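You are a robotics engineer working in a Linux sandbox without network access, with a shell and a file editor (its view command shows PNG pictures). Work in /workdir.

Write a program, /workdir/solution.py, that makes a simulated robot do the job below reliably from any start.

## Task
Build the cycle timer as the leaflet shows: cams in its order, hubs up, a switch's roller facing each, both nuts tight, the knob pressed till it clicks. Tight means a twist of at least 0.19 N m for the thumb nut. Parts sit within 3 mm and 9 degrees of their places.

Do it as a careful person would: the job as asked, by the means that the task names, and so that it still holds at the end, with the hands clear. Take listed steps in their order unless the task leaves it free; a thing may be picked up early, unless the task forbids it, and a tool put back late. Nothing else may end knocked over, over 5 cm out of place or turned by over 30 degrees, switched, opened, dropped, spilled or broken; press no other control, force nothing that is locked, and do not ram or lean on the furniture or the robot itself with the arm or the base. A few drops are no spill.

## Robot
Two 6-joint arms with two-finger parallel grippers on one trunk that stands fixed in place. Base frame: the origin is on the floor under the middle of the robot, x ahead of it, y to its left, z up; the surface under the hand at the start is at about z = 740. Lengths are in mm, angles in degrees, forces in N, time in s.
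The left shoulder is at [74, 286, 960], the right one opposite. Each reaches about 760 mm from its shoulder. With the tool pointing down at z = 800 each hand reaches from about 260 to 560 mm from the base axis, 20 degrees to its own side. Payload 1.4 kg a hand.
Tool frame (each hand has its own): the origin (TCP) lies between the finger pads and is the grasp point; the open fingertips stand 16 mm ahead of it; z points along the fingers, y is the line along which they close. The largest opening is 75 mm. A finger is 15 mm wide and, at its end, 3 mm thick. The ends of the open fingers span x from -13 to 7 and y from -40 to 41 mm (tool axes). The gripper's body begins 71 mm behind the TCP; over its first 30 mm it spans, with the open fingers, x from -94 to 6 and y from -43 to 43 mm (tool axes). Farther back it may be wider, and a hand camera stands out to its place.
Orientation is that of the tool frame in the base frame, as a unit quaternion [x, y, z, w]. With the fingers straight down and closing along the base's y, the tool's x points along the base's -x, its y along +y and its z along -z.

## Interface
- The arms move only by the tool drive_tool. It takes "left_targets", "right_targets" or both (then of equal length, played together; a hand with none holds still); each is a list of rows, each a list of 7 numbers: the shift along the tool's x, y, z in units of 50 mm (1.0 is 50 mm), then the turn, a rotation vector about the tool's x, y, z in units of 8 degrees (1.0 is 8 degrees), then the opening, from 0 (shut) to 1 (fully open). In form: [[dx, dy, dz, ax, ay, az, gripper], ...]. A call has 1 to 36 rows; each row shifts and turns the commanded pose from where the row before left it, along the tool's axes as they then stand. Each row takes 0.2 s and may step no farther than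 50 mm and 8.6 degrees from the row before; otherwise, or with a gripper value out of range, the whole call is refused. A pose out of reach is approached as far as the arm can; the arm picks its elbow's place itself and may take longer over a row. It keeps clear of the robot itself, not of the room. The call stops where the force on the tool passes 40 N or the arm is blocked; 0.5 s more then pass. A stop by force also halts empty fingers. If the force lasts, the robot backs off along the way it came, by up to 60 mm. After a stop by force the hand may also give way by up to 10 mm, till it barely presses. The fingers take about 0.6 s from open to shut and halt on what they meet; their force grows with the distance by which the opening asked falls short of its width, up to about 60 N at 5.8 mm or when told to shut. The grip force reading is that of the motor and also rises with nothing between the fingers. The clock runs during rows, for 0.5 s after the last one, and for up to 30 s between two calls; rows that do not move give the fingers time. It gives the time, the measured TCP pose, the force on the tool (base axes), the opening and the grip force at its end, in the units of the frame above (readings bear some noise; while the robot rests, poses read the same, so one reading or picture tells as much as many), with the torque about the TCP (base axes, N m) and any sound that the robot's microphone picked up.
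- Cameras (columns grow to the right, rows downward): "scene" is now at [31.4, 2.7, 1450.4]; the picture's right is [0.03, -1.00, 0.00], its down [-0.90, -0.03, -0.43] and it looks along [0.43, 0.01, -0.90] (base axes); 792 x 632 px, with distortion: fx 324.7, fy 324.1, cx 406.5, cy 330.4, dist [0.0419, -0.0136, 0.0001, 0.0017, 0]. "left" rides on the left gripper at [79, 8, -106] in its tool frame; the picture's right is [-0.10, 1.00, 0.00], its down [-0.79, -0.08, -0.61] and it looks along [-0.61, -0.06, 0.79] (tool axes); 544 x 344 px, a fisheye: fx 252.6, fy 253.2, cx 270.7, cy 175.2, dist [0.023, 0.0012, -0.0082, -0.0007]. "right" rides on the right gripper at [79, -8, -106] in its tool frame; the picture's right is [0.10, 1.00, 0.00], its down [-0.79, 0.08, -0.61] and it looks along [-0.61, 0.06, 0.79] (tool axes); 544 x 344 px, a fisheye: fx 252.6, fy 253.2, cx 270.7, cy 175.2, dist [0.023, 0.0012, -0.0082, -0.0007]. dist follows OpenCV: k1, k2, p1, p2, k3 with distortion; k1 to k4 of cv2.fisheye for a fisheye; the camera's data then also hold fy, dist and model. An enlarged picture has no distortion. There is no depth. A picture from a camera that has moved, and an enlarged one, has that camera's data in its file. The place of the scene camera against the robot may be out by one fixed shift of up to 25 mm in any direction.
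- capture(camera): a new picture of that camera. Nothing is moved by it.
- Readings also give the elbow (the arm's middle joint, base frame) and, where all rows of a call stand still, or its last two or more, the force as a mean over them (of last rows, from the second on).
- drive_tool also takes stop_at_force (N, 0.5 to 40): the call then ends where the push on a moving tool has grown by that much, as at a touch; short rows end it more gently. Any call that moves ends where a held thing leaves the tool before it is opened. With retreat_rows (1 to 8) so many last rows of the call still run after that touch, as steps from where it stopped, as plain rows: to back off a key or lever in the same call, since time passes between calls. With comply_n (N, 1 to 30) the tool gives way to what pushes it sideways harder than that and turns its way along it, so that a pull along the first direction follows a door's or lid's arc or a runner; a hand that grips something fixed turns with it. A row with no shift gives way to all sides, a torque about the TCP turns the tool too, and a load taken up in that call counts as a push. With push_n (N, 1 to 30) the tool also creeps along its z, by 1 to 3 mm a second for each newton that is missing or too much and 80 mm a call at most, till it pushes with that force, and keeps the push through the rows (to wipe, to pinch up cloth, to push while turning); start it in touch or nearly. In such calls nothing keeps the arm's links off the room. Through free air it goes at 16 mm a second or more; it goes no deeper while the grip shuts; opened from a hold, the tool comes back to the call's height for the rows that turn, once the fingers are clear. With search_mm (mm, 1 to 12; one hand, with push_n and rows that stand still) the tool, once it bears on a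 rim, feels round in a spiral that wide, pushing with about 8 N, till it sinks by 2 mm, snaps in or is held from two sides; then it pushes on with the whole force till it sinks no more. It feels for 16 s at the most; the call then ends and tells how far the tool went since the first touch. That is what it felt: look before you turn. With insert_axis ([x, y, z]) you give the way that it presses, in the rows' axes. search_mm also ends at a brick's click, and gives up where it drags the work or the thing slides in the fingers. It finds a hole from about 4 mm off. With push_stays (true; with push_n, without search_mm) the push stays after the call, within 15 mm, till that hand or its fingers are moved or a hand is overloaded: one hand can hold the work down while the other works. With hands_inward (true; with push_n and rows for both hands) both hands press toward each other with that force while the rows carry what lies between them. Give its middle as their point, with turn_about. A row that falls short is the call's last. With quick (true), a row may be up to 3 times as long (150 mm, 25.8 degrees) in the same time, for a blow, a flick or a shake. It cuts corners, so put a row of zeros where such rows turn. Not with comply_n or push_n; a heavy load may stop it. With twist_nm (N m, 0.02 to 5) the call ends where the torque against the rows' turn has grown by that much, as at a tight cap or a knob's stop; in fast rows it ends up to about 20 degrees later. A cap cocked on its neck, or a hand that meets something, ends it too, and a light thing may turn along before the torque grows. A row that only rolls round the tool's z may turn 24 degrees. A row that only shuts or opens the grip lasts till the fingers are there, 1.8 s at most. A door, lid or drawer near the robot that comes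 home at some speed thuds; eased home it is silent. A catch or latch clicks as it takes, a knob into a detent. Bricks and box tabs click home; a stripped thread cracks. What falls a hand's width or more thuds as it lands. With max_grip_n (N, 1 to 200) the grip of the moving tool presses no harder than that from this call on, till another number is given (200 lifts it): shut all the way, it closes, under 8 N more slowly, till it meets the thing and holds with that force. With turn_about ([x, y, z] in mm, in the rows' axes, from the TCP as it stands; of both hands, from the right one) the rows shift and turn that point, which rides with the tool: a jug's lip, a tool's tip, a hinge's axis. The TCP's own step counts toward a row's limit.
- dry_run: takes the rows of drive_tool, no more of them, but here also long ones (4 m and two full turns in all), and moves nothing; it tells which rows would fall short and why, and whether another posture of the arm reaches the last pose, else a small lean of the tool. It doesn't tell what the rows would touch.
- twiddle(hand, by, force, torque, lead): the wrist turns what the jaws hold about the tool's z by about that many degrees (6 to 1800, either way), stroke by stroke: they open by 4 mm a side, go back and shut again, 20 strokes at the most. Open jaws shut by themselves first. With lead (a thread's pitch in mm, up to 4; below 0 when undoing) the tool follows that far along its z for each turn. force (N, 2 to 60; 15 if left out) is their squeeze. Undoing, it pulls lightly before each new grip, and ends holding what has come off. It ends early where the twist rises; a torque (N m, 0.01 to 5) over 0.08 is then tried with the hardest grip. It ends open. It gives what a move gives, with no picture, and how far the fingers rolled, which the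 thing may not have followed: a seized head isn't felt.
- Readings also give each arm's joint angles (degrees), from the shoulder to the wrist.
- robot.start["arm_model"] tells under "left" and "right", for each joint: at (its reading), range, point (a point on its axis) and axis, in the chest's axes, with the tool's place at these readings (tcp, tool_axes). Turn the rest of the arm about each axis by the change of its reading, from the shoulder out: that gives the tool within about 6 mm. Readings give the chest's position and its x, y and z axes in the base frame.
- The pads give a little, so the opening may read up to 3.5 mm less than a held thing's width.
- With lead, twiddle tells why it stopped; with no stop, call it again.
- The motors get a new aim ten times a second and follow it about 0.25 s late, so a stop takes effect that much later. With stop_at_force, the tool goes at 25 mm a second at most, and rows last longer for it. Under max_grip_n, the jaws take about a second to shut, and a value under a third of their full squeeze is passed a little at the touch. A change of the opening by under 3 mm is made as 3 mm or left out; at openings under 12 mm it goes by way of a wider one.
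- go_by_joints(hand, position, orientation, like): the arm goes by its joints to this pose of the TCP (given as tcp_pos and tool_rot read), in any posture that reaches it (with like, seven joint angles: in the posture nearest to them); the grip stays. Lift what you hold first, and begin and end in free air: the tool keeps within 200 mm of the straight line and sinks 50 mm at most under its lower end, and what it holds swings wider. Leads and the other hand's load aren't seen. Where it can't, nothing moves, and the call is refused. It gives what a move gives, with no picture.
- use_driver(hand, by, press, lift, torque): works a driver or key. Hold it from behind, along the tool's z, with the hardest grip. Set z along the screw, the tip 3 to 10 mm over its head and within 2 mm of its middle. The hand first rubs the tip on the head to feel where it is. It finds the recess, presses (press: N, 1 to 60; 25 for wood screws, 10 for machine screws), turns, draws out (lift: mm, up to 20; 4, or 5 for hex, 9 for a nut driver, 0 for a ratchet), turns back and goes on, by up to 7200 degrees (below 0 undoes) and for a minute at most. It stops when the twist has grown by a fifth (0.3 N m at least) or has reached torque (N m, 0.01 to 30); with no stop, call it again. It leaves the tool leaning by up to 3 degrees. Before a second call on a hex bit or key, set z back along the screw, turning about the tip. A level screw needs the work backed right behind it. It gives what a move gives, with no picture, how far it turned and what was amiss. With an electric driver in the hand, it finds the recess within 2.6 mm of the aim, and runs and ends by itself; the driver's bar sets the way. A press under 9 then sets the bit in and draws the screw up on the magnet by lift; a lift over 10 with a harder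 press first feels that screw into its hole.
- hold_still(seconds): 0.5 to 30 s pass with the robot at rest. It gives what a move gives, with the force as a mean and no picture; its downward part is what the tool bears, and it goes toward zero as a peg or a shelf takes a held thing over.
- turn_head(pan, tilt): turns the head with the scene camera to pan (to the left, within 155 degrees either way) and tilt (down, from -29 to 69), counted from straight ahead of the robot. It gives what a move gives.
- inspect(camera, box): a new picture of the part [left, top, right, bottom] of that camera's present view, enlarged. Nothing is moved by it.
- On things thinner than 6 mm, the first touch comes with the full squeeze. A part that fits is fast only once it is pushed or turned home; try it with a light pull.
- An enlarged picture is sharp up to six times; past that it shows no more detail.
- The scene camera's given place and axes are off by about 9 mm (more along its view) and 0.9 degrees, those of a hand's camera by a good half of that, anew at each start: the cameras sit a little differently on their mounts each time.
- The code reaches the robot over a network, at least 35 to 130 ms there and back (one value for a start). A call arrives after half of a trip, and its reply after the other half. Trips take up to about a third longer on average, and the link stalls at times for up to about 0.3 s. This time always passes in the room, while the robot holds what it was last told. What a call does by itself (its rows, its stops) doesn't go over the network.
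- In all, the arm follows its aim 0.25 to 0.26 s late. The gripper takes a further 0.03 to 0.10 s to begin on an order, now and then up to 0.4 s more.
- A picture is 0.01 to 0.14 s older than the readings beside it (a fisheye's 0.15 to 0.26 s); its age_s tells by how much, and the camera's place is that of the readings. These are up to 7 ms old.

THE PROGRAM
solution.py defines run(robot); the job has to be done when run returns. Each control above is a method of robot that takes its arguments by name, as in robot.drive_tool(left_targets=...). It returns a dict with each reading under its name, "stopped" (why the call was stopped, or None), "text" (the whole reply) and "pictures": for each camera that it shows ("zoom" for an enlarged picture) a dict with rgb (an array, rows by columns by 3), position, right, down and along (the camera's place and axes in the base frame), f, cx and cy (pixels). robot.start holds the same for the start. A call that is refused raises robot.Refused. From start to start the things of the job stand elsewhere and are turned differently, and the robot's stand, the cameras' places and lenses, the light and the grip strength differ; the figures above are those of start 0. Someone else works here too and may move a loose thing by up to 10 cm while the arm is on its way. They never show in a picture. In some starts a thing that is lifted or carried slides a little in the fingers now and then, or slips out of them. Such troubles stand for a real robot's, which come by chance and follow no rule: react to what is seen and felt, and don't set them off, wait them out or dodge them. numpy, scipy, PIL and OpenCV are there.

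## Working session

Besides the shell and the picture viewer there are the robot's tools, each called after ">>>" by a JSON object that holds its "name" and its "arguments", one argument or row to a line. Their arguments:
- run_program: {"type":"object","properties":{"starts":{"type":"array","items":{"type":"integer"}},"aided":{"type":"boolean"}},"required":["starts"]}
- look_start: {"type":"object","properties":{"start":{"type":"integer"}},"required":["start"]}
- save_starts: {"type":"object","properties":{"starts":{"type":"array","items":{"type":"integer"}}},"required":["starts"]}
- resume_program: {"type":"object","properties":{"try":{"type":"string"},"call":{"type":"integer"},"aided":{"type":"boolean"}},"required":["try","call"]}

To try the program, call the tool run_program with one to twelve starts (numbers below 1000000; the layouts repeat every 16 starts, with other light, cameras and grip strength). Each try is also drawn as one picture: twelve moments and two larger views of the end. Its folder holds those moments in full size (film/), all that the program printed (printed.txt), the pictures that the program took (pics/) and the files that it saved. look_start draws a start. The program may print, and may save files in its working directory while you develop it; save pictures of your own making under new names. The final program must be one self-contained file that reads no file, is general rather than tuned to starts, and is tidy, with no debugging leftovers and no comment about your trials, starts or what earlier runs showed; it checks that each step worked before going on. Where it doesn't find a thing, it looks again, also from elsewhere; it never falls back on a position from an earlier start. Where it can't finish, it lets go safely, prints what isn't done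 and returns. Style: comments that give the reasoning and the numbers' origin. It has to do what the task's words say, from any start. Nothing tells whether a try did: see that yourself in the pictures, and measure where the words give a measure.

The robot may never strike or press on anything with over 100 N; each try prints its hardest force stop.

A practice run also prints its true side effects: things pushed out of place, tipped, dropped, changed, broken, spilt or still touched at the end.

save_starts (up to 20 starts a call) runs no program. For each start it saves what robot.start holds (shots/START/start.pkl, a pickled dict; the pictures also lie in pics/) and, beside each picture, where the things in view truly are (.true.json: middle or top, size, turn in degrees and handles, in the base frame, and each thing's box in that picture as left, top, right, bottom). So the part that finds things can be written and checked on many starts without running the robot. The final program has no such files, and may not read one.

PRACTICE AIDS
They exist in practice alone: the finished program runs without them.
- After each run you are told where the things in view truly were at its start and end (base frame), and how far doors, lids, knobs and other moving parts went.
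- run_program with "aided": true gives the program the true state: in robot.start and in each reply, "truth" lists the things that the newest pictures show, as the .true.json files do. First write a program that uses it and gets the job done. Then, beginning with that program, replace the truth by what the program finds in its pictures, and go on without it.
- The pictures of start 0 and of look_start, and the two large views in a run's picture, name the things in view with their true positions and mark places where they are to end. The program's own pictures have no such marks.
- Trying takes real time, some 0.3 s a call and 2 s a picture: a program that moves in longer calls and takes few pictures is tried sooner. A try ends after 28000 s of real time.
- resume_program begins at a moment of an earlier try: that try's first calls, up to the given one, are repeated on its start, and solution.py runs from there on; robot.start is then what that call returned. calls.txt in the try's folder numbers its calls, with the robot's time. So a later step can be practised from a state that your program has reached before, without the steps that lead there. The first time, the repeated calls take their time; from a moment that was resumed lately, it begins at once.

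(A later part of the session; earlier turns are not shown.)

```bash
cd /workdir; cat src/p5_plan.py; sed -n 1,135p src/p4_map.py
```

```text
# ---------------------------------------------------------------------------- planning

PAD = np.array([[-5.7, 0, 16], [7, 0, 16]])     # the ends of a fingertip, in tool axes
EYE = (79, 0, -106)                             # the camera, likewise
PLAY_AT_PICK, PLAY_AT_SEAT, PLAY_AT_NUT = 9., 4.5, 7.   # how far each finger stands off the part
HOVER = 30.
AJAR = 45       # the opening that lets the camera see what the shut fingertips are to touch
SLACK = 2.5     # in mm or degrees: what a plan keeps in hand for the errors of its doing


def pad_middle(height):
    """The middle of the pads, that far behind the fingertips; their back edge slants."""
    return np.array([.6 - .4 * (height - 3), 0, 16 - height])


def pad_contacts(outline, yaw, aside=0.):
    """Where two pads that close across the direction yaw meet the outline."""
    dense = Shape(0., .5)
    dense.edge(level(outline, 0), True)
    points = dense.points @ rz(yaw)
    points = points[abs(points[:, 0] - aside) < 6.3]
    return [points[sign * points[:, 1] > (sign * points[:, 1]).max() - .05].mean(0)[:2] for sign in (1, -1)]


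@lru_cache(maxsize=None)
def grasps_of(kind):
    """The ways to hold a kind: the tool's pose in its axes, the width held and a cost.

    Pitch (about the line along which the fingers close) leaves the pads flat on the part
    and lets the arm reach farther. Roll does that too, but lifts one pad off a thin part.
    """
    plate = kind.name == 'top plate'
    yaws = {'switch': (0, 180), 'top plate': (0, 180), 'spacer': (0, 90, 180, 270)}
    # (roll, height of the fingertips over the part's underside); on its sticks the plate
    # lets the fingers go on past it.
    stances = [(roll, 0.) for roll in (0, 5, -5, 9, -9)]
    if plate:
        stances = [(0, 0.)] + [(roll, -3.5) for roll in (0, 5, -5, 9, -9, 14, -14)]
    grasps = []
    for yaw in yaws.get(kind.name, range(0, 360, 15)):
        one, other = pad_contacts(kind.outline, yaw)
        width, middle = one[1] - other[1], (one[1] + other[1]) / 2
        # A pad that lands on the flank of a lobe would turn the cam as the fingers shut.
        skew = max(abs(a[0] - b[0]) + 4 * abs(a[1] - b[1] - width)
                   for a, b in (pad_contacts(kind.outline, yaw, aside) for aside in (-1.5, 0, 1.5)))
        for pitch, (roll, tips), along in product((0, 10, -10, 20, -20, 30, -28, 38), stances,
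                                                  (0, 55, -55) if plate else (0,)):
            R = pointing_down(yaw, pitch, roll)
            ends = np.vstack([PAD + (0, sign * width / 2, 0) for sign in (1, -1)]) @ R.T
            lowest = ends[:, 2].reshape(2, 2).min(1)
            z = tips - (lowest.max() if tips < 0 else lowest.min())
            T = pose(R, (*(rz(yaw) @ (along, middle, 0) - R @ pad_middle(kind.waist))[:2], z))
            cost = (min(skew, 10) * .4 + .12 * abs(pitch) + .004 * pitch ** 2 + .6 * abs(roll)
                    + .08 * abs(along))
            grasps.append(SimpleNamespace(T=T, width=width, cost=cost, yaw=yaw, tilt=(pitch, roll),
                                          tips=tips, along=along))
    return grasps


def tips_of(T, width):
    """The height of the lowest corner of the fingertips."""
    return min(apply(T, PAD + (0, sign * width / 2, 0))[:, 2].min() for sign in (1, -1))


def opening_for(width, play):
    return int(min(75, round(width + 2 * play)))


def gripping_points(width, play):
    """The hand both shut on the part and opened from it."""
    return hand_points(opening_for(width, 0), opening_for(width, play))


def reach_cost(world, side, T, rise, slack=0.):
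    """For tool poses that are to be reached from rise above; infinite if out of reach."""
    margin = np.minimum(joint_margin(world.joints(side, T)),
                        joint_margin(world.joints(side, shift(z=rise) @ T)) + 1)
    return np.where(margin < 3 - slack, np.inf, .08 * np.maximum(13 - margin, 0) ** 2)


def tight_cost(clearance, least, slack=0.):
    return np.inf if clearance < least - slack else .15 * max(least + 7 - clearance, 0) ** 2


def table_cost(obstacles, T, width):
    """For a tool pose that takes a part off the table or sets it down."""
    points = gripping_points(width, PLAY_AT_PICK)
    T = shift(z=max(0, obstacles.table - tips_of(T, width))) @ T
    if apply(T, points[points[:, 2] < -20])[:, 2].min() < obstacles.table + 8:
        return np.inf
    return tight_cost(min(obstacles.clearance(T, points),
                          obstacles.clearance(shift(z=HOVER) @ T, points) - 1), 2.)


def seat_cost(obstacles, T, width, may_stop_short, slack=0.):
    """For a tool pose that fits a part, and how far above its seat the part is let go.
    The shaft or a post can be in the hand's way; the part then slides the last bit."""
    points = gripping_points(width, PLAY_AT_SEAT)
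    pads = points[:, 2] > 10        # these end beside the part, just above the one below
    options = []
    for short in (1., 4., 7., 10., 13.) if may_stop_short else (1.,):
        at = shift(z=short) @ T
        clearance = min(obstacles.clearance(at, points[~pads]), obstacles.clearance(at, points[pads]) + 4)
        options.append((tight_cost(clearance, 2.5, slack) + .4 * short, short))
        if clearance > 9:
            break
    return min(options)


def seat_turns(kind):
    """The turns of a part that all leave it as the leaflet shows."""
    return np.arange(0, 360, kind.repeats or 15)


def fitting_costs(world, side, thing, seat, obstacles):
    """For each grasp, the cost of fitting the part from it with this arm."""
    grasps = grasps_of(thing.kind)
    tools = world.place(world.frame) @ seat.pose @ np.array([g.T for g in grasps])
    costs = reach_cost(world, side, tools, seat.rise)
    for i in np.flatnonzero(np.isfinite(costs)):
        if abs(grasps[i].tilt[1]) > (9 if thing.name == 'top plate' else 5) or grasps[i].along:
            costs[i] = np.inf
        else:
            costs[i] += seat_cost(obstacles, tools[i], grasps[i].width, seat.slides)[0]
    # Grasps that differ by a turn that the part does not show are as good as their best.
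    keys, best = [(g.yaw % (thing.kind.repeats or 15), g.tilt, g.tips, g.along) for g in grasps], {}
    for key, cost in zip(keys, costs):
        best[key] = min(cost, best.get(key, np.inf))
    # A tilted grasp costs again here, as the fit is harder to see and to feel.
    return np.array([best[key] + grasp.cost for key, grasp in zip(keys, grasps)])


def blind_cost(obstacles, T, target):
    """For a tool pose from which the robot's platform or the leaflet may hide the target."""
    sight = np.linspace(apply(T, EYE), target, 12)
    return tight_cost(obstacles.distances(sight, slice(2)).min(), 4.)


def taking_costs(world, side, thing, obstacles):
    grasps = grasps_of(thing.kind)
    tools = world.place(thing) @ np.array([g.T for g in grasps])
    costs = reach_cost(world, side, tools, HOVER)
    costs += [g.cost if (g.tips < 0) == (thing.rest > 0) else np.inf for g in grasps]
    for i in np.flatnonzero(np.isfinite(costs)):
        costs[i] += table_cost(obstacles, tools[i], grasps[i].width)
        costs[i] += blind_cost(obstacles, shift(z=HOVER) @ tools[i], tools[i][:3, 3])
    return costs


def free_spots(world, kind, obstacles):
    """Places to set a part down, with their cost. The table's rim is not known, but it
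    lies outside the hull of the places where things were found."""
    spots = level(np.mgrid[190:700:15, -450:600:15].reshape(2, -1).T, world.table + 4)
    spots = spots[world.beyond(spots[:, :2]) < 10]
    room = obstacles.distances(spots).min(0) - min(kind.radius, 30)
    return spots[room > 14, :2], .006 * np.maximum(55 - room[room > 14], 0) ** 2


def nearest_spot(world, arm):
    """A pose on the table at which the arm can be rid of its load as it holds it."""
    kind, obstacles = arm.load.kind, world.obstacles()
    xy, crowding = free_spots(world, kind, obstacles)
    places = np.array([pose(rz(yaw), (*p, world.table)) for p in xy for yaw in range(0, 360, 20)])
    tools = places @ inv(arm.held)
    costs = np.repeat(crowding, 18) + reach_cost(world, arm.side, tools, HOVER)
    costs += .02 * norm(places[:, :2, 3] - arm.tool[:2, 3], axis=1)
    for k in np.argsort(costs)[:np.isfinite(costs).sum()]:
        if (table_cost(obstacles, tools[k], arm.read('width')) < 3
                and obstacles.clearance(places[k], part_points(kind)) > 10):
            return places[k]
    raise Trouble(f'there is no room to set the {kind.name} down')


def plan_relay(world, thing, takes, fits, obstacles):
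    """The cheapest way by a spot on the table: (cost, arm, grasp, the part's pose there)."""
    kind, grasps = thing.kind, grasps_of(thing.kind)
    tools = np.array([g.T for g in grasps])
    xy, crowding = free_spots(world, kind, obstacles)
    if not len(xy):
        return None
    places = np.array([pose(rz(yaw), (*p, world.table)) for p in xy for yaw in range(0, 360, 20)])
    legs = []
    for costs in (takes, fits):
        ranked = sorted((cost, side, i) for side in costs for i, cost in enumerate(costs[side])
                        if np.isfinite(cost) and (costs is takes or grasps[i].tips >= 0))
        # The best of each tilt come first, so that a far spot is not ruled out for want of pitch.
        firsts = list({(side, grasps[i].tilt): (cost, side, i) for cost, side, i in ranked[::-1]}.values())
        chosen = list(dict.fromkeys(ranked[:6] + sorted(firsts)[:10]))
        if not chosen:
            return None
        table = np.array([cost + reach_cost(world, side, places @ tools[i], HOVER) for cost, side, i in chosen])
        legs.append((chosen, table))
    totals = legs[0][1].min(0) + legs[1][1].min(0) + np.repeat(crowding, 18)
    totals += .004 * norm(places[:, :2, 3] - world.place(world.frame)[:2, 3], axis=1)
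    points, best = part_points(kind), None
    for tried, k in enumerate(np.argsort(totals)):
        if not np.isfinite(totals[k]) or (best and (totals[k] > best[0] or tried > 150)):
            break
        total = totals[k] + tight_cost(obstacles.clearance(places[k], points), 8.)
        picks = []
        for chosen, table in legs:
            extra = [(table[j, k] - table[:, k].min()
                      + table_cost(obstacles, places[k] @ tools[chosen[j][2]], grasps[chosen[j][2]].width), j)
                     for j in np.argsort(table[:, k])[:3] if np.isfinite(total + table[j, k])]
            cost, j = min(extra, default=(np.inf, 0))
            total += cost
            picks.append(chosen[j])
        if np.isfinite(total) and (not best or total < best[0]):
            best = total, picks[0][1], grasps[picks[0][2]], places[k]
    return best


def plan(world, thing, seat, sides=tuple(SIDE)):
    """The next leg of a part's way to its seat: (cost, arm, grasp, spot). The spot is None
    where the part goes straight to its seat. Gives None if no arm can take it."""
    obstacles, grasps = world.obstacles(without=thing), grasps_of(thing.kind)
    fits = {side: fitting_costs(world, side, thing, seat, obstacles) for side in SIDE}
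    takes = {side: taking_costs(world, side, thing, obstacles) for side in sides}
    options = []
    for side in sides:
        costs = takes[side] + fits[side]
        options.append((costs.min(), side, grasps[np.argmin(costs)], None))
    relay_cost = 9.         # what a second grasp is worth against a cramped or tilted one
    floor = min(c.min() for c in takes.values()) + min(c.min() for c in fits.values())
    if min(option[0] for option in options) > floor + relay_cost:
        relay = plan_relay(world, thing, takes, fits, obstacles)
        if relay:
            options.append((relay[0] + relay_cost, *relay[1:]))
    best = min(options, key=lambda option: option[0])
    return best if np.isfinite(best[0]) else None


def plan_dragging(world, thing, inward=0.):
    """For a part that no hand can take where it lies. A hand that only has to touch it can
    lean much farther. Gives (arm, the tool's pose in the part's axes with the lowest corner
    of the shut fingertips on its middle, the way to a better place). There the corner hooks
    into a disc's hole; only if that is too far is the disc touched by so much farther inward."""
    kind, obstacles, here = thing.kind, world.obstacles(without=thing), world.place(thing)
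    corners = np.vstack([PAD + (0, y, 0) for y in (-2, 2)])
    leans = list(product((10, -10, 20, -20, 30, -28, 36, 41), (0, 15, -15, 30, -30, 42, -42, 50, -50)))
    homeward = min((apply(inv(here), arm_base(side))[:2] for side in SIDE), key=norm)
    top = np.r_[inward * homeward / norm(homeward), kind.height]
    touches, leaning = [], []
    for yaw, lean in product(range(0, 360, 15), leans):
        R = pointing_down(yaw, *lean)
        tips = corners @ R.T
        touches.append(pose(R, top - tips[tips[:, 2] < tips[:, 2].min() + .1].mean(0)))
        leaning.append(.002 * (lean[0] ** 2 + 2 * lean[1] ** 2))
    tools = here @ np.array(touches)
    xy, crowding = free_spots(world, kind, obstacles)
    lengths = norm(xy - here[:2, 3], axis=1)
    stretch = np.min([norm(xy - arm_base(side)[:2], axis=1) for side in SIDE], axis=0)
    costs = crowding + .03 * lengths + .1 * (np.maximum(stretch - 470, 0) + np.maximum(280 - xy[:, 0], 0))
    room = min(6., obstacles.clearance(here, part_points(kind)) - 1)
    for k in (k for k in np.argsort(costs) if 25 < lengths[k] < 220):
        way = xy[k] - here[:2, 3]
        steps = [shift(*share * way) for share in np.linspace(0, 1, int(lengths[k] / 12) + 2)]
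        if any(obstacles.clearance(step @ here, part_points(kind)) < room for step in steps):
            continue
        options = []
        for side in SIDE:
            reaches = np.max([reach_cost(world, side, step @ tools, HOVER, 1.) for step in steps], axis=0)
            options += [(cost, side, i) for i, cost in enumerate(reaches + leaning) if np.isfinite(cost)]
        for _, side, i in sorted(options):
            above, shut = shift(z=HOVER) @ tools[i], hand_points(0)
            if (apply(tools[i], shut[shut[:, 2] < -20])[:, 2].min() > world.table + 12
                    and np.isfinite(blind_cost(obstacles, above, tools[i][:3, 3]))
                    and obstacles.clearance(above, hand_points(0, AJAR)) > 3
                    and all(obstacles.clearance(step @ tools[i], shut) > 3 for step in steps)):
                return side, touches[i], way
    if kind.disc and not inward:
        return plan_dragging(world, thing, .6 * kind.radius)
    raise Trouble(f'the {kind.name} is out of reach')


def plan_turning(world, nut):
    """How to turn a nut that sits on its stud: (arm, the tool's pose in the nut's axes at
    yaw 0, the yaws at which a stroke begins and ends). Clockwise from above tightens.

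    Pitched by some 12 degrees, the wrist stands right over the nut, so that a stroke is the
    wrist's work alone; more pitch reaches farther.
    """
    obstacles, axis, options = world.obstacles(without=nut), world.place(nut), []
    points, yaws = gripping_points(2 * nut.kind.radius, PLAY_AT_NUT), np.arange(0, 720, 5.)
    for side, pitch in product(SIDE, (12, 20, 28, 4)):
        R = pointing_down(0, pitch)
        grip = pose(R, (0, 0, nut.kind.waist) - R @ pad_middle(8.))
        tools = np.array([axis @ pose(rz(yaw)) @ grip for yaw in yaws[:72]])
        free = np.isfinite(reach_cost(world, side, tools, 15.))
        for i in np.flatnonzero(free):
            free[i] = obstacles.clearance(tools[i], points[points[:, 2] < 5]) > 4
        ends = np.flatnonzero(~np.tile(free, 2))        # twice round, for runs that pass yaw 0
        k = np.argmax(np.diff(ends))
        first, last = yaws[ends[k + 1] - 1], yaws[ends[k] + 1]
        options.append((first - last - 2 * abs(pitch - 12), side, grip, first, last))
    _, side, grip, first, last = max(options, key=lambda option: option[0])
    if first - last < 30:
        raise Trouble('a thumb nut is out of reach for turning')
    return side, grip, first, last


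def plan_pressing(world, knob):
    """The arm and the tool's pose for pressing the knob with the shut fingertips. Pitched
    by 10 degrees, the wrist stands over the fingertips and has nothing to bear."""
    obstacles, options = world.obstacles(without=knob), []
    top = world.place(knob) @ shift(z=knob.kind.height)
    for side, pitch in product(SIDE, (10, 18, 26, 2)):
        turns = [pointing_down(yaw, pitch) for yaw in range(0, 360, 10)]
        tools = np.array([top @ pose(R, -R @ PAD[1]) for R in turns])     # the tips' lower edge
        costs = reach_cost(world, side, tools, 20.) + .4 * abs(pitch - 10)
        costs += .05 * np.nan_to_num(abs(world.joints(side, tools)[:, 5]))
        options += [(cost, side, T) for cost, T in zip(costs, tools) if np.isfinite(cost)]
    for _, side, T in sorted(options, key=lambda option: option[0]):
        if obstacles.clearance(T, hand_points(0)) > 5:
            return side, T
    raise Trouble('the knob is out of reach for pressing')


def seats_in_order(cams):
    """The leaflet's steps as (kind's name, seat). A seat has the part's pose in the frame's
    axes, the height at which it meets the tips that it goes over, where those are, and the
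    depth past which it is surely on them."""
    def seat(x, z, entry, holes, slides=True, sure=3.5):
        return SimpleNamespace(pose=shift(x, 0, z), entry=entry, rise=entry - z + 18, sure=sure,
                               holes=np.array(holes, float), slides=slides, thing=None)

    def on_shaft(z, slides=True):
        return seat(SHAFT_X, z, SHAFT_TOP, [[0, 0, 0]], slides)

    def on_pins(z):
        return seat(PINS_X, z, PINS_TOP, [[0, -PINS_Y, 0], [0, PINS_Y, 0]], sure=5.5)
    steps = [('spacer', on_pins(0)), ('ratchet wheel', on_shaft(0))]
    for layer, cam in enumerate(cams):
        steps += [('switch', on_pins(8 + layer * LAYER)), (cam, on_shaft(8 + layer * LAYER))]
    steps.append(('top plate', seat(0, POSTS_TOP, SHAFT_TOP, [[x, 0, 0] for x in (-POSTS_X, SHAFT_X, POSTS_X)])))
    steps += [('thumb nut', seat(x, POSTS_TOP + 3, STUDS_TOP, [[0, 0, 0]], False)) for x in (POSTS_X, -POSTS_X)]
    return steps + [('dial', on_shaft(POSTS_TOP + 3)), ('knob', on_shaft(POSTS_TOP + 11, False))]


# ---------------------------------------------------------------------------- the map

class Thing:
    def __init__(self, name, slot):
        self.name, self.slot = name, slot       # slot: where the filter keeps its x, y and yaw
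        self.kind = kind = KINDS.get(name)
        self.mapped = False     # it stands on the table at its place in the map
        self.seat = None        # its pose in the frame's axes, once it is fitted
        self.target = None      # the one that it is being fitted to
        self.rest = kind.rest if kind else 0.
        self.turn_is_sure = False
        self.last_seen = None   # where it went missing


class World:
    """One Kalman filter for where the things stand and for what is wrong with the readings.

    For each arm it holds six joint offsets, the sag of shoulder and elbow and a shift of
    the base; then the head camera's error, the table's height and each thing's x, y, yaw.
    """
    ARM, SCENE, TABLE = {'left': 0, 'right': 11}, 22, 28
    # What the model leaves over in one picture: the gears' play, and the edge fit's own bias.
    PLAY = {'scene': (.5, .5, 1, .1, .1, .1), 'left': (.8, .8, .8, .25, .25, .25)}
    PLAY['right'] = PLAY['left']

    def __init__(self):
        names = ['leaflet'] + [name for name, kind in KINDS.items() for _ in range(kind.count)]
        self.leaflet, *self.things = [Thing(name, 29 + 3 * i) for i, name in enumerate(names)]
        self.platform = Thing('platform', 0)
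        self.frame = self.named('frame')[0]
        spread = [2, 2, 2, 2.5, 2.5, 4, 1, 1, 2, 2, 2] * 2 + [15, 15, 20, 1, 1, 1, 4]
        self.P = np.diag(np.square(spread + [1.] * 3 * len(names)))
        self.x = np.zeros(len(self.P))
        self.x[self.TABLE] = 740.
        self.mounts = {}        # each hand's camera in its tool axes
        self.sticks = []        # the poses of the plate's two sticks
        self.found_at = []      # places that are known to be on the table

    def named(self, name):
        return [thing for thing in self.things if thing.name == name]

    @property
    def table(self):
        return self.x[self.TABLE]

    def beyond(self, xy):
        """How far places lie outside the hull of those at which things were found."""
        hull = ConvexHull(self.found_at).equations
        return (xy @ hull[:, :2].T + hull[:, 2]).max(-1)

    def joint_errors(self, side, q, x):
        errors = x[self.ARM[side]:][:11]
        upper, fore, _ = np.sin(link_angles(np.moveaxis(q, -1, 0)))
        sag = np.zeros_like(q)
        sag[..., 1], sag[..., 2] = errors[6] * (upper + fore) / 1.5, errors[7] * fore
        return errors[:6] + sag

    def tool(self, side, q, x=None):
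        """Where the tool truly is when the joints read q."""
        x = self.x if x is None else x
        base = x[self.ARM[side] + 8:][:3]
        return shift(*base) @ forward(side, q + self.joint_errors(side, q, x))

    def joints(self, side, T):
        """What the joints have to read for the tool to be truly at T (or a stack of them)."""
        true = inverse(side, shift(*-self.x[self.ARM[side] + 8:][:3]) @ T)
        return true - self.joint_errors(side, true - self.joint_errors(side, true, self.x), self.x)

    def camera(self, view, x=None):
        x = self.x if x is None else x
        if view.camera == 'scene':
            return view.given_pose @ twist(x[self.SCENE:][:6])
        return self.tool(view.camera, view.q, x) @ self.mounts[view.camera]

    def place(self, thing, x=None):
        x = self.x if x is None else x
        if thing is self.platform:
            return PLATFORM
        if thing.seat is not None:
            return self.place(self.frame, x) @ thing.seat
        px, py, yaw = x[thing.slot:][:3]
        if thing is self.leaflet:
            return leaflet_pose(px, py, yaw, x[self.TABLE])
        return pose(rz(yaw), (px, py, x[self.TABLE] + thing.rest))

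    def put(self, thing, T, spread=(40, 40, 30)):
        """Forgets where the thing was; it is now about at T."""
        own = slice(thing.slot, thing.slot + 3)
        self.x[own] = *T[:2, 3], yaw_of(T) + (90 if thing is self.leaflet else 0)
        self.P[own, :] = self.P[:, own] = 0
        self.P[own, own] = np.diag(np.square(spread))
        thing.mapped = True

    def linearise(self, view, thing, x):
        """The thing in the camera's axes, and how that moves (in its own) with the state."""
        T = inv(self.camera(view, x)) @ self.place(thing, x)
        own = range(self.SCENE, self.TABLE) if view.camera == 'scene' else range(
            self.ARM[view.camera], self.ARM[view.camera] + 11)
        H = np.zeros((6, len(x)))
        for i in [*own, self.TABLE, *range(thing.slot, thing.slot + 3)]:
            nudged = x.copy()
            nudged[i] += .01
            H[:, i] = untwist(inv(self.camera(view, nudged) @ T) @ self.place(thing, nudged)) / .01
        swing = np.stack([untwist(inv(T) @ twist(d) @ T) / .01 for d in .01 * np.eye(6)], 1)
        noise = swing @ np.diag(np.square(self.PLAY[view.camera])) @ swing.T
        return T, H, noise

    def expect(self, view, thing):
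        """Where the picture should show the thing, and the spread of that."""
        T, H, noise = self.linearise(view, thing, self.x)
        return T, np.sqrt(np.diag(H @ self.P @ H.T + noise))

    def learn(self, view, thing, fit):
        """Takes in a fit, unless it is at odds with a thing that stands on the table."""
        size = thing.kind.radius if thing.kind else 200.
        pixel = norm(fit.T[:3, 3]) / view.f
        # Edges are found a third of a pixel too far in or out, which reads as range and tilt.
        ray = fit.T[:3, :3].T @ fit.T[:3, 3] * (.3 * pixel + .05) / size
        bias = np.diag(np.square([.2, .2, .2] + [deg((.5 * pixel + .15) / size)] * 3))
        bias[:3, :3] += np.outer(ray, ray)
        x = self.x
        for _ in range(3):
            T, H, noise = self.linearise(view, thing, x)
            S = H @ self.P @ H.T + noise + bias + np.linalg.inv(fit.info + 1e-4 * np.eye(6))
            miss = untwist(inv(T) @ fit.T) + H @ (x - self.x)
            gain = self.P @ H.T @ np.linalg.inv(S)
            x = self.x + gain @ miss
        surprise = np.sqrt(miss @ np.linalg.solve(S, miss))
        dbg('learn', thing.name, view.camera, 'score %.2f surprise %.1f' % (fit.score, surprise), miss)  # DEV
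        if surprise > 7:
            return False
        self.x, self.P = x, self.P - gain @ S @ gain.T
        self.P = (self.P + self.P.T) / 2
        return True
```

```bash
cd /workdir; sed -n 135,230p src/p4_map.py; cat src/p6_arm.py
```

```text
    def obstacles(self, without=None):
        """All that the hand has to keep off, but for one thing."""
        frame = self.place(self.frame)
        boxes = [box(PLATFORM @ shift(z=-66), PLATFORM_HALF + (3, 8), 72),
                 box(self.place(self.leaflet) @ shift(0, LEAFLET_HEIGHT / 2, -40),
                     (LEAFLET_WIDTH / 2, LEAFLET_HEIGHT / 2), 42),
                 box(frame @ shift(z=-BASE_HEIGHT), (82, 42), BASE_HEIGHT),
                 box(frame @ shift(SHAFT_X), (0, 0), SHAFT_TOP, 5),
                 box(frame @ shift(6, 33), (0, 0), 7.3, 4.5),
                 box(frame @ shift(-8, 31) @ pose(rz(8)), (10, 2.2), 5.5)]
        for side, sign in SIDE.items():
            boxes += [box(shift(*arm_base(side)[:2], 850), (0, 0), 160, 55),
                      box(frame @ shift(sign * POSTS_X), (0, 0), POSTS_TOP, 5.5),
                      box(frame @ shift(sign * POSTS_X), (0, 0), STUDS_TOP, 3),
                      box(frame @ shift(PINS_X, sign * PINS_Y), (0, 0), PINS_TOP, 2)]
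        boxes += [box(stick, (4, 26), 12) for stick in self.sticks]
        for thing in self.things:
            if thing not in (without, self.frame) and (thing.mapped or thing.seat is not None):
                kind, low, high = thing.kind, thing.kind.outline.min(0), thing.kind.outline.max(0)
                if len(kind.outline) == 4:
                    boxes.append(box(self.place(thing) @ shift(*(low + high) / 2), (high - low) / 2,
                                     kind.height))
                else:
                    boxes.append(box(self.place(thing), (0, 0), kind.height, kind.radius))
        return Obstacles(boxes, self.table)


# ---------------------------------------------------------------------------- keeping clear

def box(foot, half, height, rounding=0.):
    """An upright box with rounded sides; with no half sizes, a cylinder."""
    return foot @ shift(z=height / 2), (*half, height / 2), rounding


class Obstacles:
    def __init__(self, boxes, table):
        self.table = table
        self.backs = np.array([inv(centre) for centre, _, _ in boxes])
        self.halves = np.array([half for _, half, _ in boxes])
        self.roundings = np.array([rounding for _, _, rounding in boxes])

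    def distances(self, points, which=slice(None)):
        """From each box to each point."""
        backs = self.backs[which]
        out = abs(points @ backs[:, :3, :3].transpose(0, 2, 1) + backs[:, None, :3, 3])
        out -= self.halves[which, None]
        x, y, z = np.moveaxis(out, -1, 0)
        side = np.hypot(np.maximum(x, 0), np.maximum(y, 0)) + np.minimum(np.maximum(x, y), 0)
        side -= self.roundings[which, None]
        return np.hypot(np.maximum(side, 0), np.maximum(z, 0)) + np.minimum(np.maximum(side, z), 0)

    def clearance(self, T, points):
        """How far the points, given in the axes of T, stay off all boxes (30 at most)."""
        placed = apply(T, points)
        probes = self.distances(placed[::16])       # no point is 45 mm from the nearest probe
        near = np.flatnonzero(probes.min(1) < 75)
        return min(30., self.distances(placed, near).min()) if len(near) else 30.


@lru_cache(maxsize=None)
def hand_points(*openings):
    """Points on the hand, in tool axes, close enough together to catch a pin between them."""
    def line(corners, gap):
        shape = Shape(0., gap)
        shape.edge(corners)
        return np.vstack([corners[0], shape.points])

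    def slab(xs, ys, z):
        return np.array([[x, y, z] for x in xs for y in ys], float)
    finger = [line([[7, 0, 16], [-5.7, 0, 16], [-26.3, 0, -10], [-48.8, 2, -33], [-94, 3, -56]], 4),
              line([[7, 3, 16], [-5.7, 3, 16], [-26.3, 7.7, -10], [-48.8, 17, -33], [-94, 24, -56]], 4),
              line([[-37, 6, -21], [-48.8, 9, -33], [-94, 13, -56]], 5),
              line([[7, 3, 16], [7, 7.7, -11], [7, 19.7, -40], [7, 25, -60], [7, 25, -70]], 4),
              line([[-4, 4, 10], [-8, 7.7, -11], [-12, 19.7, -40], [-15, 25, -60]], 5),
              line([[-28, 14, -25], [-32, 19.7, -40], [-40, 25, -60]], 5)]
    finger = np.vstack([np.vstack(finger) + (0, opening / 2, 0) for opening in openings])
    across = np.arange(-45, 46, 7.5)
    return np.vstack([finger, finger * (1, -1, 1),
                      slab(np.arange(-94, -40, 7.5), across, -56),      # the fingers' racks
                      slab(np.arange(-38, 8, 7.5), across, -69),
                      slab((-94, -60, -25, 7), (-45, 45), -85),
                      *(level(arc(radius, count=12, at=(-44, 0)), z)    # motors and wrist
                        for radius, z in ((32, -105), (32, -130), (38, -160), (48, -200), (48, -245))),
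                      *(slab((25, 50), (-14, 14), z) for z in (-130, -145)),        # camera
                      *(slab((65, 85, 108), (-28, 0, 28), z) for z in (-96, -120, -148))])


def part_points(kind):
    shape = Shape(0., 6.)
    shape.edge(level(kind.outline, 0), True)
    return np.vstack([shape.points, shape.points + (0, 0, kind.height), [[0, 0, 0]]])


# ---------------------------------------------------------------------------- the arms

class Link:
    """The robot, with its newest readings."""

    def __init__(self, robot):
        self.robot, self.readings = robot, robot.start
        self.sounds = ''
        self.readings = dbg_start(robot)  # DEV

    def call(self, control, **arguments):
        try:
            reply = getattr(self.robot, control)(**arguments)
        except self.robot.Refused as refusal:
            raise Refusal(f'{control} was refused: {refusal}') from refusal
        dbg_call(control, arguments, reply)  # DEV
        if 'left_tcp_pos' in reply:
            self.readings = reply
        self.sounds += str(reply.get('heard') or '')
        return reply


def route(world, side, start, goal, points):
    """Waypoints for the joints. The way keeps a wide berth, which narrows only toward ends
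    that are themselves near something."""
    obstacles = world.obstacles()

    def room(T):
        """To what is mapped, and to whatever may stand on the rest of the table."""
        return np.array([min(obstacles.clearance(T, points), apply(T, points)[:, 2].min() - world.table),
                         max(T[2, 3] - world.table - 140, 75 - world.beyond(T[:2, 3]))])

    def rows(a, b):
        return max(norm(forward(side, a)[:3, 3] - forward(side, b)[:3, 3]) / 45, abs(a - b).max() / 8)

    def ways_out(q):
        T = world.tool(side, q)
        inward = (arm_base(side) - T[:3, 3])[:2]
        steps = ((40, 0), (90, 0), (140, 0), (200, 0), (50, 50), (120, 70), (190, 140), (40, -50), (150, -70))
        raised = world.joints(side, np.array([shift(*back * inward / norm(inward), up) @ T
                                              for up, back in steps]))
        return [q, *raised[joint_margin(raised) > 1]]

    @lru_cache(maxsize=None)
    def shortfall(a, b):
        worst = 0.
        for q in np.linspace(stops[a], stops[b], 2 + int(3 * rows(stops[a], stops[b]))):
            T = world.tool(side, q)
            berth = np.minimum(*(had - 2 + .25 * norm(T[:3, 3] - at) for had, at in ends))
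            worst = max(worst, *(np.minimum(berth, 25) - room(T)))
        return worst
    ends = [(room(T), T[:3, 3]) for T in (world.tool(side, q) for q in (start, goal))]
    outs, ins = ways_out(start), ways_out(goal)
    stops = outs + ins
    ways = [(0, i, len(outs) + j, len(outs)) for i in range(len(outs)) for j in range(len(ins))]
    ways.sort(key=lambda way: sum(rows(stops[a], stops[b]) for a, b in zip(way, way[1:])))
    for allowed in (0., 6., 14.):
        for way in ways:
            if all(shortfall(way[k], way[k + 1]) <= allowed for k in (0, 2, 1)):
                dbg('route', way, allowed)  # DEV
                return [stops[k] for k in dict.fromkeys(way)]
    raise Trouble(f'the {side} arm has no free way')


class Arm:
    """Moves one arm by its joints, whose friction decides where it ends up."""
    # How far each joint trails its aim, in degrees.
    LAG = np.array([.35, .9, .5, .45, .45, .4])
    # A dying shake leaves each joint near the middle of its friction band, and the tool
    # within a millimetre. Shoulder and elbow swing against each other to keep the height.
    SHAKE = np.outer([1.5, -1.2, 1, -.8, .65, -.5, .35, -.2, 0, 0], [.8, 1.2, -1, 1, -.9, .9])
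    STIFFNESS = rad([80, 80, 80, 10, 10, 10])       # N m to the degree
    GRIP = 50.      # firm, as all the parts are solid, but the jaws still shut gently

    def __init__(self, link, world, side):
        self.link, self.world, self.side = link, world, side
        self.lens = link.readings['pictures'][side]
        self.given_mount = inv(self.reading) @ View(self.lens, side).given_pose
        world.mounts[side] = self.given_mount
        self.aim = self.q
        self.droop = np.array([0, 0, .2, 0, 0, 0])      # where the joints settle, less their aims
        self.opening = 75.
        self.load, self.held = None, None       # the thing in the fingers, and its pose there
        self.parked = self.calibrated = False
        self.looks = 0

    def read(self, name):
        return self.link.readings[f'{self.side}_{name}']

    @property
    def reading(self):
        return pose(Rotation.from_quat(self.read('tool_rot')).as_matrix(), self.read('tcp_pos'))

    def joints_at(self, reading):
        """The pose is read more finely than the joints, but fails at a stretched elbow."""
        q = inverse(self.side, reading)
        return q if np.isfinite(q).all() else np.array(self.read('joint angles')[:6], float)

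    @property
    def q(self):
        return self.joints_at(self.reading)

    @property
    def tool(self):
        return self.world.tool(self.side, self.q)

    def joints_for(self, T):
        q = self.world.joints(self.side, T)
        if np.min(joint_margin(q)) < -1.5:
            raise Trouble(f'a pose is out of the {self.side} arm\'s reach')
        return q

    def points(self):
        """The hand and its load."""
        hand = hand_points(int(self.read('width') if self.load else self.opening))
        return np.vstack([hand, apply(self.held, part_points(self.load.kind))]) if self.load else hand

    def rows_to(self, q):
        """Rows that take the aim straight to q in joint space, each within the row's limits."""
        for count in range(1, 200):
            path = [forward(self.side, at) for at in np.linspace(self.aim, q, count + 1)]
            steps = np.array([untwist(inv(a) @ b) for a, b in zip(path, path[1:])])
            if norm(steps[:, :3], axis=1).max() < 48 and norm(steps[:, 3:], axis=1).max() < 8.3:
                break
        self.aim = np.array(q, float)
        return [[*step, self.opening / 75] for step in (steps / (50, 50, 50, 8, 8, 8)).tolist()]

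    def drive(self, aims, may_stop=False, **options):
        """Plays the joints' aims; tells whether all of them were played."""
        rows = [row for q in aims for row in self.rows_to(q)]
        for first in range(0, len(rows), 36):
            reply = self.link.call('drive_tool', **{f'{self.side}_targets': rows[first:first + 36]}, **options)
            if reply['stopped']:
                self.aim = self.q
                if may_stop and not self.has_lost_load():
                    return False
                raise Trouble(f'the {self.side} arm was stopped: {reply["stopped"]}')
        dbg_joints(self)  # DEV
        return True

    def has_lost_load(self):
        return self.load is not None and self.read('width') < 10       # the thinnest part is 18

    def confirm_aim(self):
        """Rows only add to the robot's aim, which is not told, and which shifts at a stop or
        under a grip on something fast. A move by joints sets it outright. If that is refused,
        the aim as reckoned has to do; it is off by a few millimetres at most."""
        q = self.q
        T = forward(self.side, q)
        with suppress(Refusal):
            reply = self.link.call('go_by_joints', hand=self.side, position=T[:3, 3].tolist(),
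                                   orientation=Rotation.from_matrix(T[:3, :3]).as_quat().tolist())
            self.aim = q
            if reply['stopped']:
                raise Trouble(f'the {self.side} arm was stopped: {reply["stopped"]}')

    def lead(self, q, motion):
        """The aim that brings the joints to q when they move that way."""
        return q - self.droop + self.LAG * np.tanh(motion / .25)

    def travel(self, q):
        self.confirm_aim()
        stops = route(self.world, self.side, self.q, q, self.points())
        self.parked = False
        self.drive(stops[1:-1] + [self.lead(q, q - stops[-2])] * 2)

    def glide(self, goal, step=15., **options):
        """Straight to the true pose goal. The first row is short, for the joints to break away."""
        start = self.tool
        move = untwist(inv(start) @ goal)
        count = int(max(norm(move[:3]) / step, norm(move[3:]) / 5)) + 1
        shares = np.r_[0, .25, 1:count + 1] / count
        path = self.joints_for(np.array([start @ twist(share * move) for share in shares]))
        aims = self.lead(path[1:], np.diff(path, axis=0) / np.diff(shares)[:, None])
        return self.drive([*aims, aims[-1]], **options)

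    def settle(self, q):
        self.drive(q - self.droop + self.SHAKE)
        dbg('settle', self.q - q, 'droop', self.droop, 'at', q.round())  # DEV
        self.droop += .35 * np.clip(self.q - q, -.5, .5)

    def shoulder_turn(self, q, drop):
        """The turn of the shoulder alone that lowers the tool by so much."""
        reach = norm((forward(self.side, q)[:3, 3] - arm_base(self.side))[:2]) - 20
        return np.array([0, deg(drop / reach), 0, 0, 0, 0])

    def poise(self, goal, above):
        """Settles where a stroke of the shoulder leads to the goal."""
        q = self.joints_for(goal)
        self.settle(q - self.shoulder_turn(q, above))

    def stroke(self, drop, lean=0.):
        """Goes down from a settled pose. Friction holds the other joints exactly where they
        are, which no move of them all could match. The shoulder goes on by lean degrees."""
        turn = self.shoulder_turn(self.q, drop) + (0, lean, 0, 0, 0, 0)
        aims = np.tile(self.aim, (5, 1))
        aims[:, 1] = self.lead(self.q + np.outer([.25, .5, .75, 1, 1], turn), 10 * turn)[:, 1]
        before = self.q  # DEV
        self.drive(aims, may_stop=True)
        dbg('stroke', turn[1], self.q - before, 'aim', self.aim[1] - self.q[1], self.read('force'))  # DEV

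    def orbit(self, axis, grip, start, end, **options):
        """Turns the hand about the z of axis; grip is its pose in those axes at yaw 0."""
        yaws = np.linspace(start, end, int(abs(end - start) / 7.5) + 2)
        path = self.joints_for(np.array([axis @ pose(rz(yaw)) @ grip for yaw in yaws]))
        aims = self.lead(path, np.gradient(path, axis=0))
        return self.drive([*aims, aims[-1]], **options)

    def loaded(self, q, force):
        """The aim past q at which fingertips that are held up there press straight down: each
        joint takes its share. Merely aiming lower would also push them sideways."""
        heights = [apply(forward(self.side, q + d), PAD[1])[2] for d in np.vstack([np.zeros(6), .01 * np.eye(6)])]
        torques = force * deg(heights[0] - np.array(heights[1:])) / .01 / 1000
        return self.lead(q, torques) + torques / self.STIFFNESS

    def bear_down(self, q, force):
        aim = self.loaded(q, force)
        return self.drive([(self.aim + aim) / 2, aim, aim], may_stop=True)

    def drag(self, way, force):
        """Moves the fingertips level by way while they press down."""
        shares = np.linspace(0, 1, int(norm(way) / 6) + 2)
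        path = self.joints_for(np.array([shift(*share * way) @ self.tool for share in shares]))
        aims = np.array([self.loaded(q, force) for q in path]) + self.LAG * np.tanh(np.gradient(path, axis=0) / .25)
        return self.drive([aims[0], *aims, aims[-1]], may_stop=True)

    def wiggle(self, goal, radius, turn=0.):
        """Circles about a goal that is blocked, in a widening spiral, to let a hole find its
        pin. The shoulder keeps leaning on it."""
        phases = np.arange(0, 1081, 45)
        sizes = np.linspace(.3, 1, len(phases))
        path = self.joints_for(np.array([goal] + [
            shift(*goal[:3, 3] + size * radius * rz(phase)[0]) @ pose(rz(size * turn * np.sin(rad(.7 * phase)))
                                                                      @ goal[:3, :3])
            for phase, size in zip(phases, sizes)] + [goal]))
        motion = 8 * np.diff(path, axis=0)
        motion[:, 1] = 1
        return self.drive(self.lead(path[1:], motion), may_stop=True)

    def set_opening(self, opening, force=GRIP):
        self.opening = opening
        self.drive([self.aim] * 2, max_grip_n=force)

    def look(self, points):
        """An enlarged picture of the points. Boxes under 90 pixels would show no more."""
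        uv = to_pixels(self.lens, apply(inv(self.tool @ self.world.mounts[self.side]), points))
        size = np.array(self.lens['rgb'].shape[1::-1])
        low, high = np.clip(uv.min(0) - 6, 0, size), np.clip(uv.max(0) + 6, 0, size)
        half = np.minimum(max(45, (high - low).max() / 2), size / 2)
        centre = np.clip((low + high) / 2, half, size - half)
        reply = self.link.call('inspect', camera=self.side,
                               box=np.r_[centre - half, centre + half].astype(int).tolist())
        view = View(reply['pictures']['zoom'], self.side, width=self.read('width'))
        view.q = self.joints_at(view.given_pose @ inv(self.given_mount))
        return view

    def park(self):
        """Folded away to its own side, out of the other arm's way and the head camera's."""
        if not self.parked:
            q = np.array([95. * SIDE[self.side], -10, 100, 80, 0, 0])
            if self.world.frame.mapped:
                self.travel(q)
            else:       # at the start the hands are above everything
                self.drive([q, q])
            self.parked = True

    def find_mount(self):
        """The camera sits some millimetres off its given place; the fingers show where."""
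        shape = fingers_shape(round(self.read('width'), 1))
        view = self.look(apply(self.tool, shape.points[shape.points[:, 2] > -25]))
        fits = [fit_shape(shape, inv(self.given_mount) @ shift(*offset), view, (), (8, 8, 8, .3, .3, .3), 5.)
                for offset in product((0, -8, 8), repeat=3)]
        fit = max(fits, key=lambda fit: fit.score)
        dbg_fit('fingers', view, shape, fit, (), untwist(inv(self.given_mount) @ inv(fit.T)))  # DEV
        if fit.score > .5:
            self.world.mounts[self.side] = inv(fit.T)
        return fit.score > .5
```

```bash
cd /workdir/dev; python3 m.py 023 cols=6 w=300 '*dropped*' 2>&1 | tail -3; cat m.py | head -30; cat u3.py
```

```text
    w=w or ims[0].shape[1]; h=int(round(w*ims[0].shape[0]/ims[0].shape[1]))
                                          ~~~^^^
IndexError: list index out of range
"""m.py RUN [w=400] [cols=3] pattern...  -> pics/a.png"""
import sys,glob,os
from util import montage,cv2
a=sys.argv[2:]; o=dict(x.split('=') for x in a if '=' in x); fs=[]
for p in a:
    if '=' not in p: fs+=sorted(glob.glob('/workdir/runs/%s/%s'%(sys.argv[1],p if '/' in p else 'ov/'+(p.zfill(4)+'*' if p.isdigit() else '*'+p+'*'))))
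import numpy as np
def sq(i):
    n=max(i.shape[:2]); z=np.zeros((n,n,3),np.uint8); z[:i.shape[0],:i.shape[1]]=i; return z
ims=[cv2.imread(f)[:,:,::-1] for f in fs]
if len({i.shape for i in ims})>1: ims=[sq(i) for i in ims]
montage(ims,'a',min(len(ims),int(o.get('cols',3))),int(o.get('w',400)),[os.path.basename(f)[:-4] for f in fs]); print(len(fs))
import sys,pickle,numpy as np,types
from u2 import *
G=lib(); L=types.SimpleNamespace(**G)
def world_of(ck):
    st=pickle.load(open('/workdir/runs/'+ck,'rb')); w=L.World(); things=[w.leaflet]+w.things
    vars(w).update(st['w'])
    for t,d in zip(things,st['things']): vars(t).update(d)
    return w
```

```bash
cd /workdir/dev; python3 m.py '023_start*' cols=7 w=280 dropped 2>&1 | tail -3; ls -d ../runs/023_start*; cat u2.py; cat dbg.py
```

```text
31
../runs/023_start10
../runs/023_start15
../runs/023_start3
../runs/023_start5
../runs/023_start6
../runs/023_start8
from util import load,pic,montage,pickle,np,cv2,glob,os
import time,sys
def lib(*names):
    ns={}; fs=sorted(glob.glob('/workdir/src/p*.py'))
    for f in fs:
        if not names or os.path.basename(f)[:2] in names: exec(compile(open(f).read(),f,'exec'),ns)
    np.set_printoptions(precision=2,suppress=True,linewidth=170)
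    return {k:v for k,v in ns.items() if not k.startswith('__')}
def overlay(G,view,shape,T,screens=(),im=None,col=(255,0,255),scale=1):
    im=cv2.resize(view.rgb,None,fx=scale,fy=scale,interpolation=cv2.INTER_CUBIC) if im is None else im
    P=G['visible_edges'](shape,T,view,screens)[0]; uv=(view.pixels(G['apply'](T,P))+.5)*scale-.5
    for u,v in uv: cv2.circle(im,(int(u*16),int(v*16)),10,col,-1,cv2.LINE_AA,4)
    return im
SURVEYS=[('007' if s<24 else '008')+'_start%d'%s for s in range(16,32)]
NAME={'timer frame':'frame','cycle dial':'dial','switch spacer':'spacer','micro switch':'switch'}
def views(run):
    """records of a run, each with its picture"""
    V=pickle.load(open(f'/workdir/runs/{run}/views.pkl','rb')); K=V.pop()
    fs=sorted((f for f in glob.glob(f'/workdir/runs/{run}/pics/*.png')),key=lambda f:int(os.path.basename(f).split('_')[0]))[-K:]
    for e in V:
        if 'k' in e: e['file']=fs[e['k']-1]
    return V
def view_of(G,e): return G['View']({**e['lens'],'rgb':cv2.imread(e['file'])[:,:,::-1].copy()},e['camera'],e['q'],e['width'])
# ---- development helpers
import os, pickle, time, traceback
np.set_printoptions(precision=2, suppress=True, linewidth=200)
DBG = SimpleNamespace(n=0, k=0, time=0., t0=time.time(), log=None, views=[], joints=[], resume=None, stop=None, looks=True)
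def dbg(*a):
    if DBG.log is None: DBG.log = open('dbg.txt', 'w'); os.makedirs('ov', exist_ok=True)
    line = '%4d %6.1f ' % (DBG.n, DBG.time) + ' '.join('%.2f' % x if isinstance(x, float) else str(x) for x in a)
    DBG.log.write(line + '\n'); DBG.log.flush()
def dbg_call(control, arguments, reply):
    DBG.k += bool(reply.get('pictures')); DBG.n += 1; DBG.time = reply.get('time', DBG.time)
    if reply.get('stopped'): dbg('STOPPED', control, reply['stopped'], '|', reply['text'][:300].replace('\n', ' '))
    for l in reply.get('text', '').split('\n'):
        if any(w in l for w in ('sound', 'short', 'heard', 'click', 'thud', 'crack')): dbg('TEXT', control, l[:300])
def dbg_fit(name, view, shape, fit, screens=(), *more):
    dbg('fit', name, 'score %.2f n %d' % (fit.score, fit.count), *more)
    im = view.rgb.copy()
    P = visible_edges(shape, fit.T, view, screens)[0]
    if len(P):
        for u, v in view.pixels(apply(fit.T, P)): cv2.circle(im, (int(u * 16), int(v * 16)), 10, (255, 0, 255), -1, cv2.LINE_AA, 4)
    cv2.imwrite('ov/%04d_%s.jpg' % (DBG.n, name.replace(' ', '_')), im[:, :, ::-1])
    DBG.views.append(dict(n=DBG.n, k=DBG.k, name=name, T=fit.T, score=fit.score, camera=view.camera, q=view.q, width=view.width, lens={k: v for k, v in view.lens.items() if k != 'rgb'}))
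def dbg_joints(arm):
    DBG.joints.append(np.r_[DBG.n, SIDE[arm.side], arm.q, arm.aim - arm.q, arm.read('force'), arm.read('ft_torque')])
def dbg_look(b, arm):
    if DBG.looks:
        view = arm.look(apply(arm.tool, level(arc(55, count=8), 10)))
        cv2.imwrite('ov/%04d_look.jpg' % DBG.n, view.rgb[:, :, ::-1])
def dbg_checkpoint(b, label=''):
    w = b.world; things = [w.leaflet] + w.things
    dbg('==== STEP', 17 - len(b.steps), b.steps[0][0], label, 'real %.0f cpu %.0f' % (time.time() - DBG.t0, time.process_time()))
    st = dict(n=DBG.n, w={k: v for k, v in vars(w).items() if k not in ('things', 'leaflet', 'frame', 'platform')},
              things=[{k: v for k, v in vars(t).items() if k != 'kind'} for t in things],
              arms={s: {k: (things.index(v) if k == 'load' and v else v) for k, v in vars(a).items() if k not in ('link', 'world')} for s, a in b.arms.items()},
              cams=[n for n, _ in b.steps if n.endswith(' cam')], left=len(b.steps), readings={k: v for k, v in b.link.readings.items() if k not in ('pictures', 'truth')})
    pickle.dump(st, open('ck%02d%s.pkl' % (17 - len(b.steps), label), 'wb'))
    if DBG.stop is not None and 17 - len(b.steps) >= DBG.stop and not label: raise Trouble('dev stop')
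def dbg_start(robot):
    if not DBG.resume: return robot.start
    st = pickle.load(open(DBG.resume, 'rb'))
    return {**st['readings'], 'pictures': {s: st['arms'][s]['lens'] for s in SIDE}}
def dbg_restore(b):
    if not DBG.resume: return None
    st = pickle.load(open(DBG.resume, 'rb')); w = b.world; things = [w.leaflet] + w.things; DBG.n = st['n']
    vars(w).update(st['w'])
    for t, d in zip(things, st['things']): vars(t).update(d)
    for s, d in st['arms'].items():
        vars(b.arms[s]).update(d)
        if d['load']: b.arms[s].load = things[d['load']]
    if w.named('top plate')[0].seat is not None: w.frame.kind = CLOSED_FRAME
    b.steps = seats_in_order(['blue cam'] * (5 - len(st['cams'])) + st['cams'])[-st['left']:]
    return True
def dbg_end(b):
    dbg('END', 'steps left', len(b.steps or []), 'real %.0f cpu %.0f' % (time.time() - DBG.t0, time.process_time()), '')
    w = b.world; dbg('state', w.x[:11], w.x[11:22], w.x[22:29])
    np.save('joints.npy', np.array(DBG.joints))
    pickle.dump(DBG.views + [DBG.k], open('views.pkl', 'wb'))
    print('steps left', len(b.steps or []), 'sim %.0f real %.0f cpu %.0f' % (DBG.time, time.time() - DBG.t0, time.process_time()))
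```

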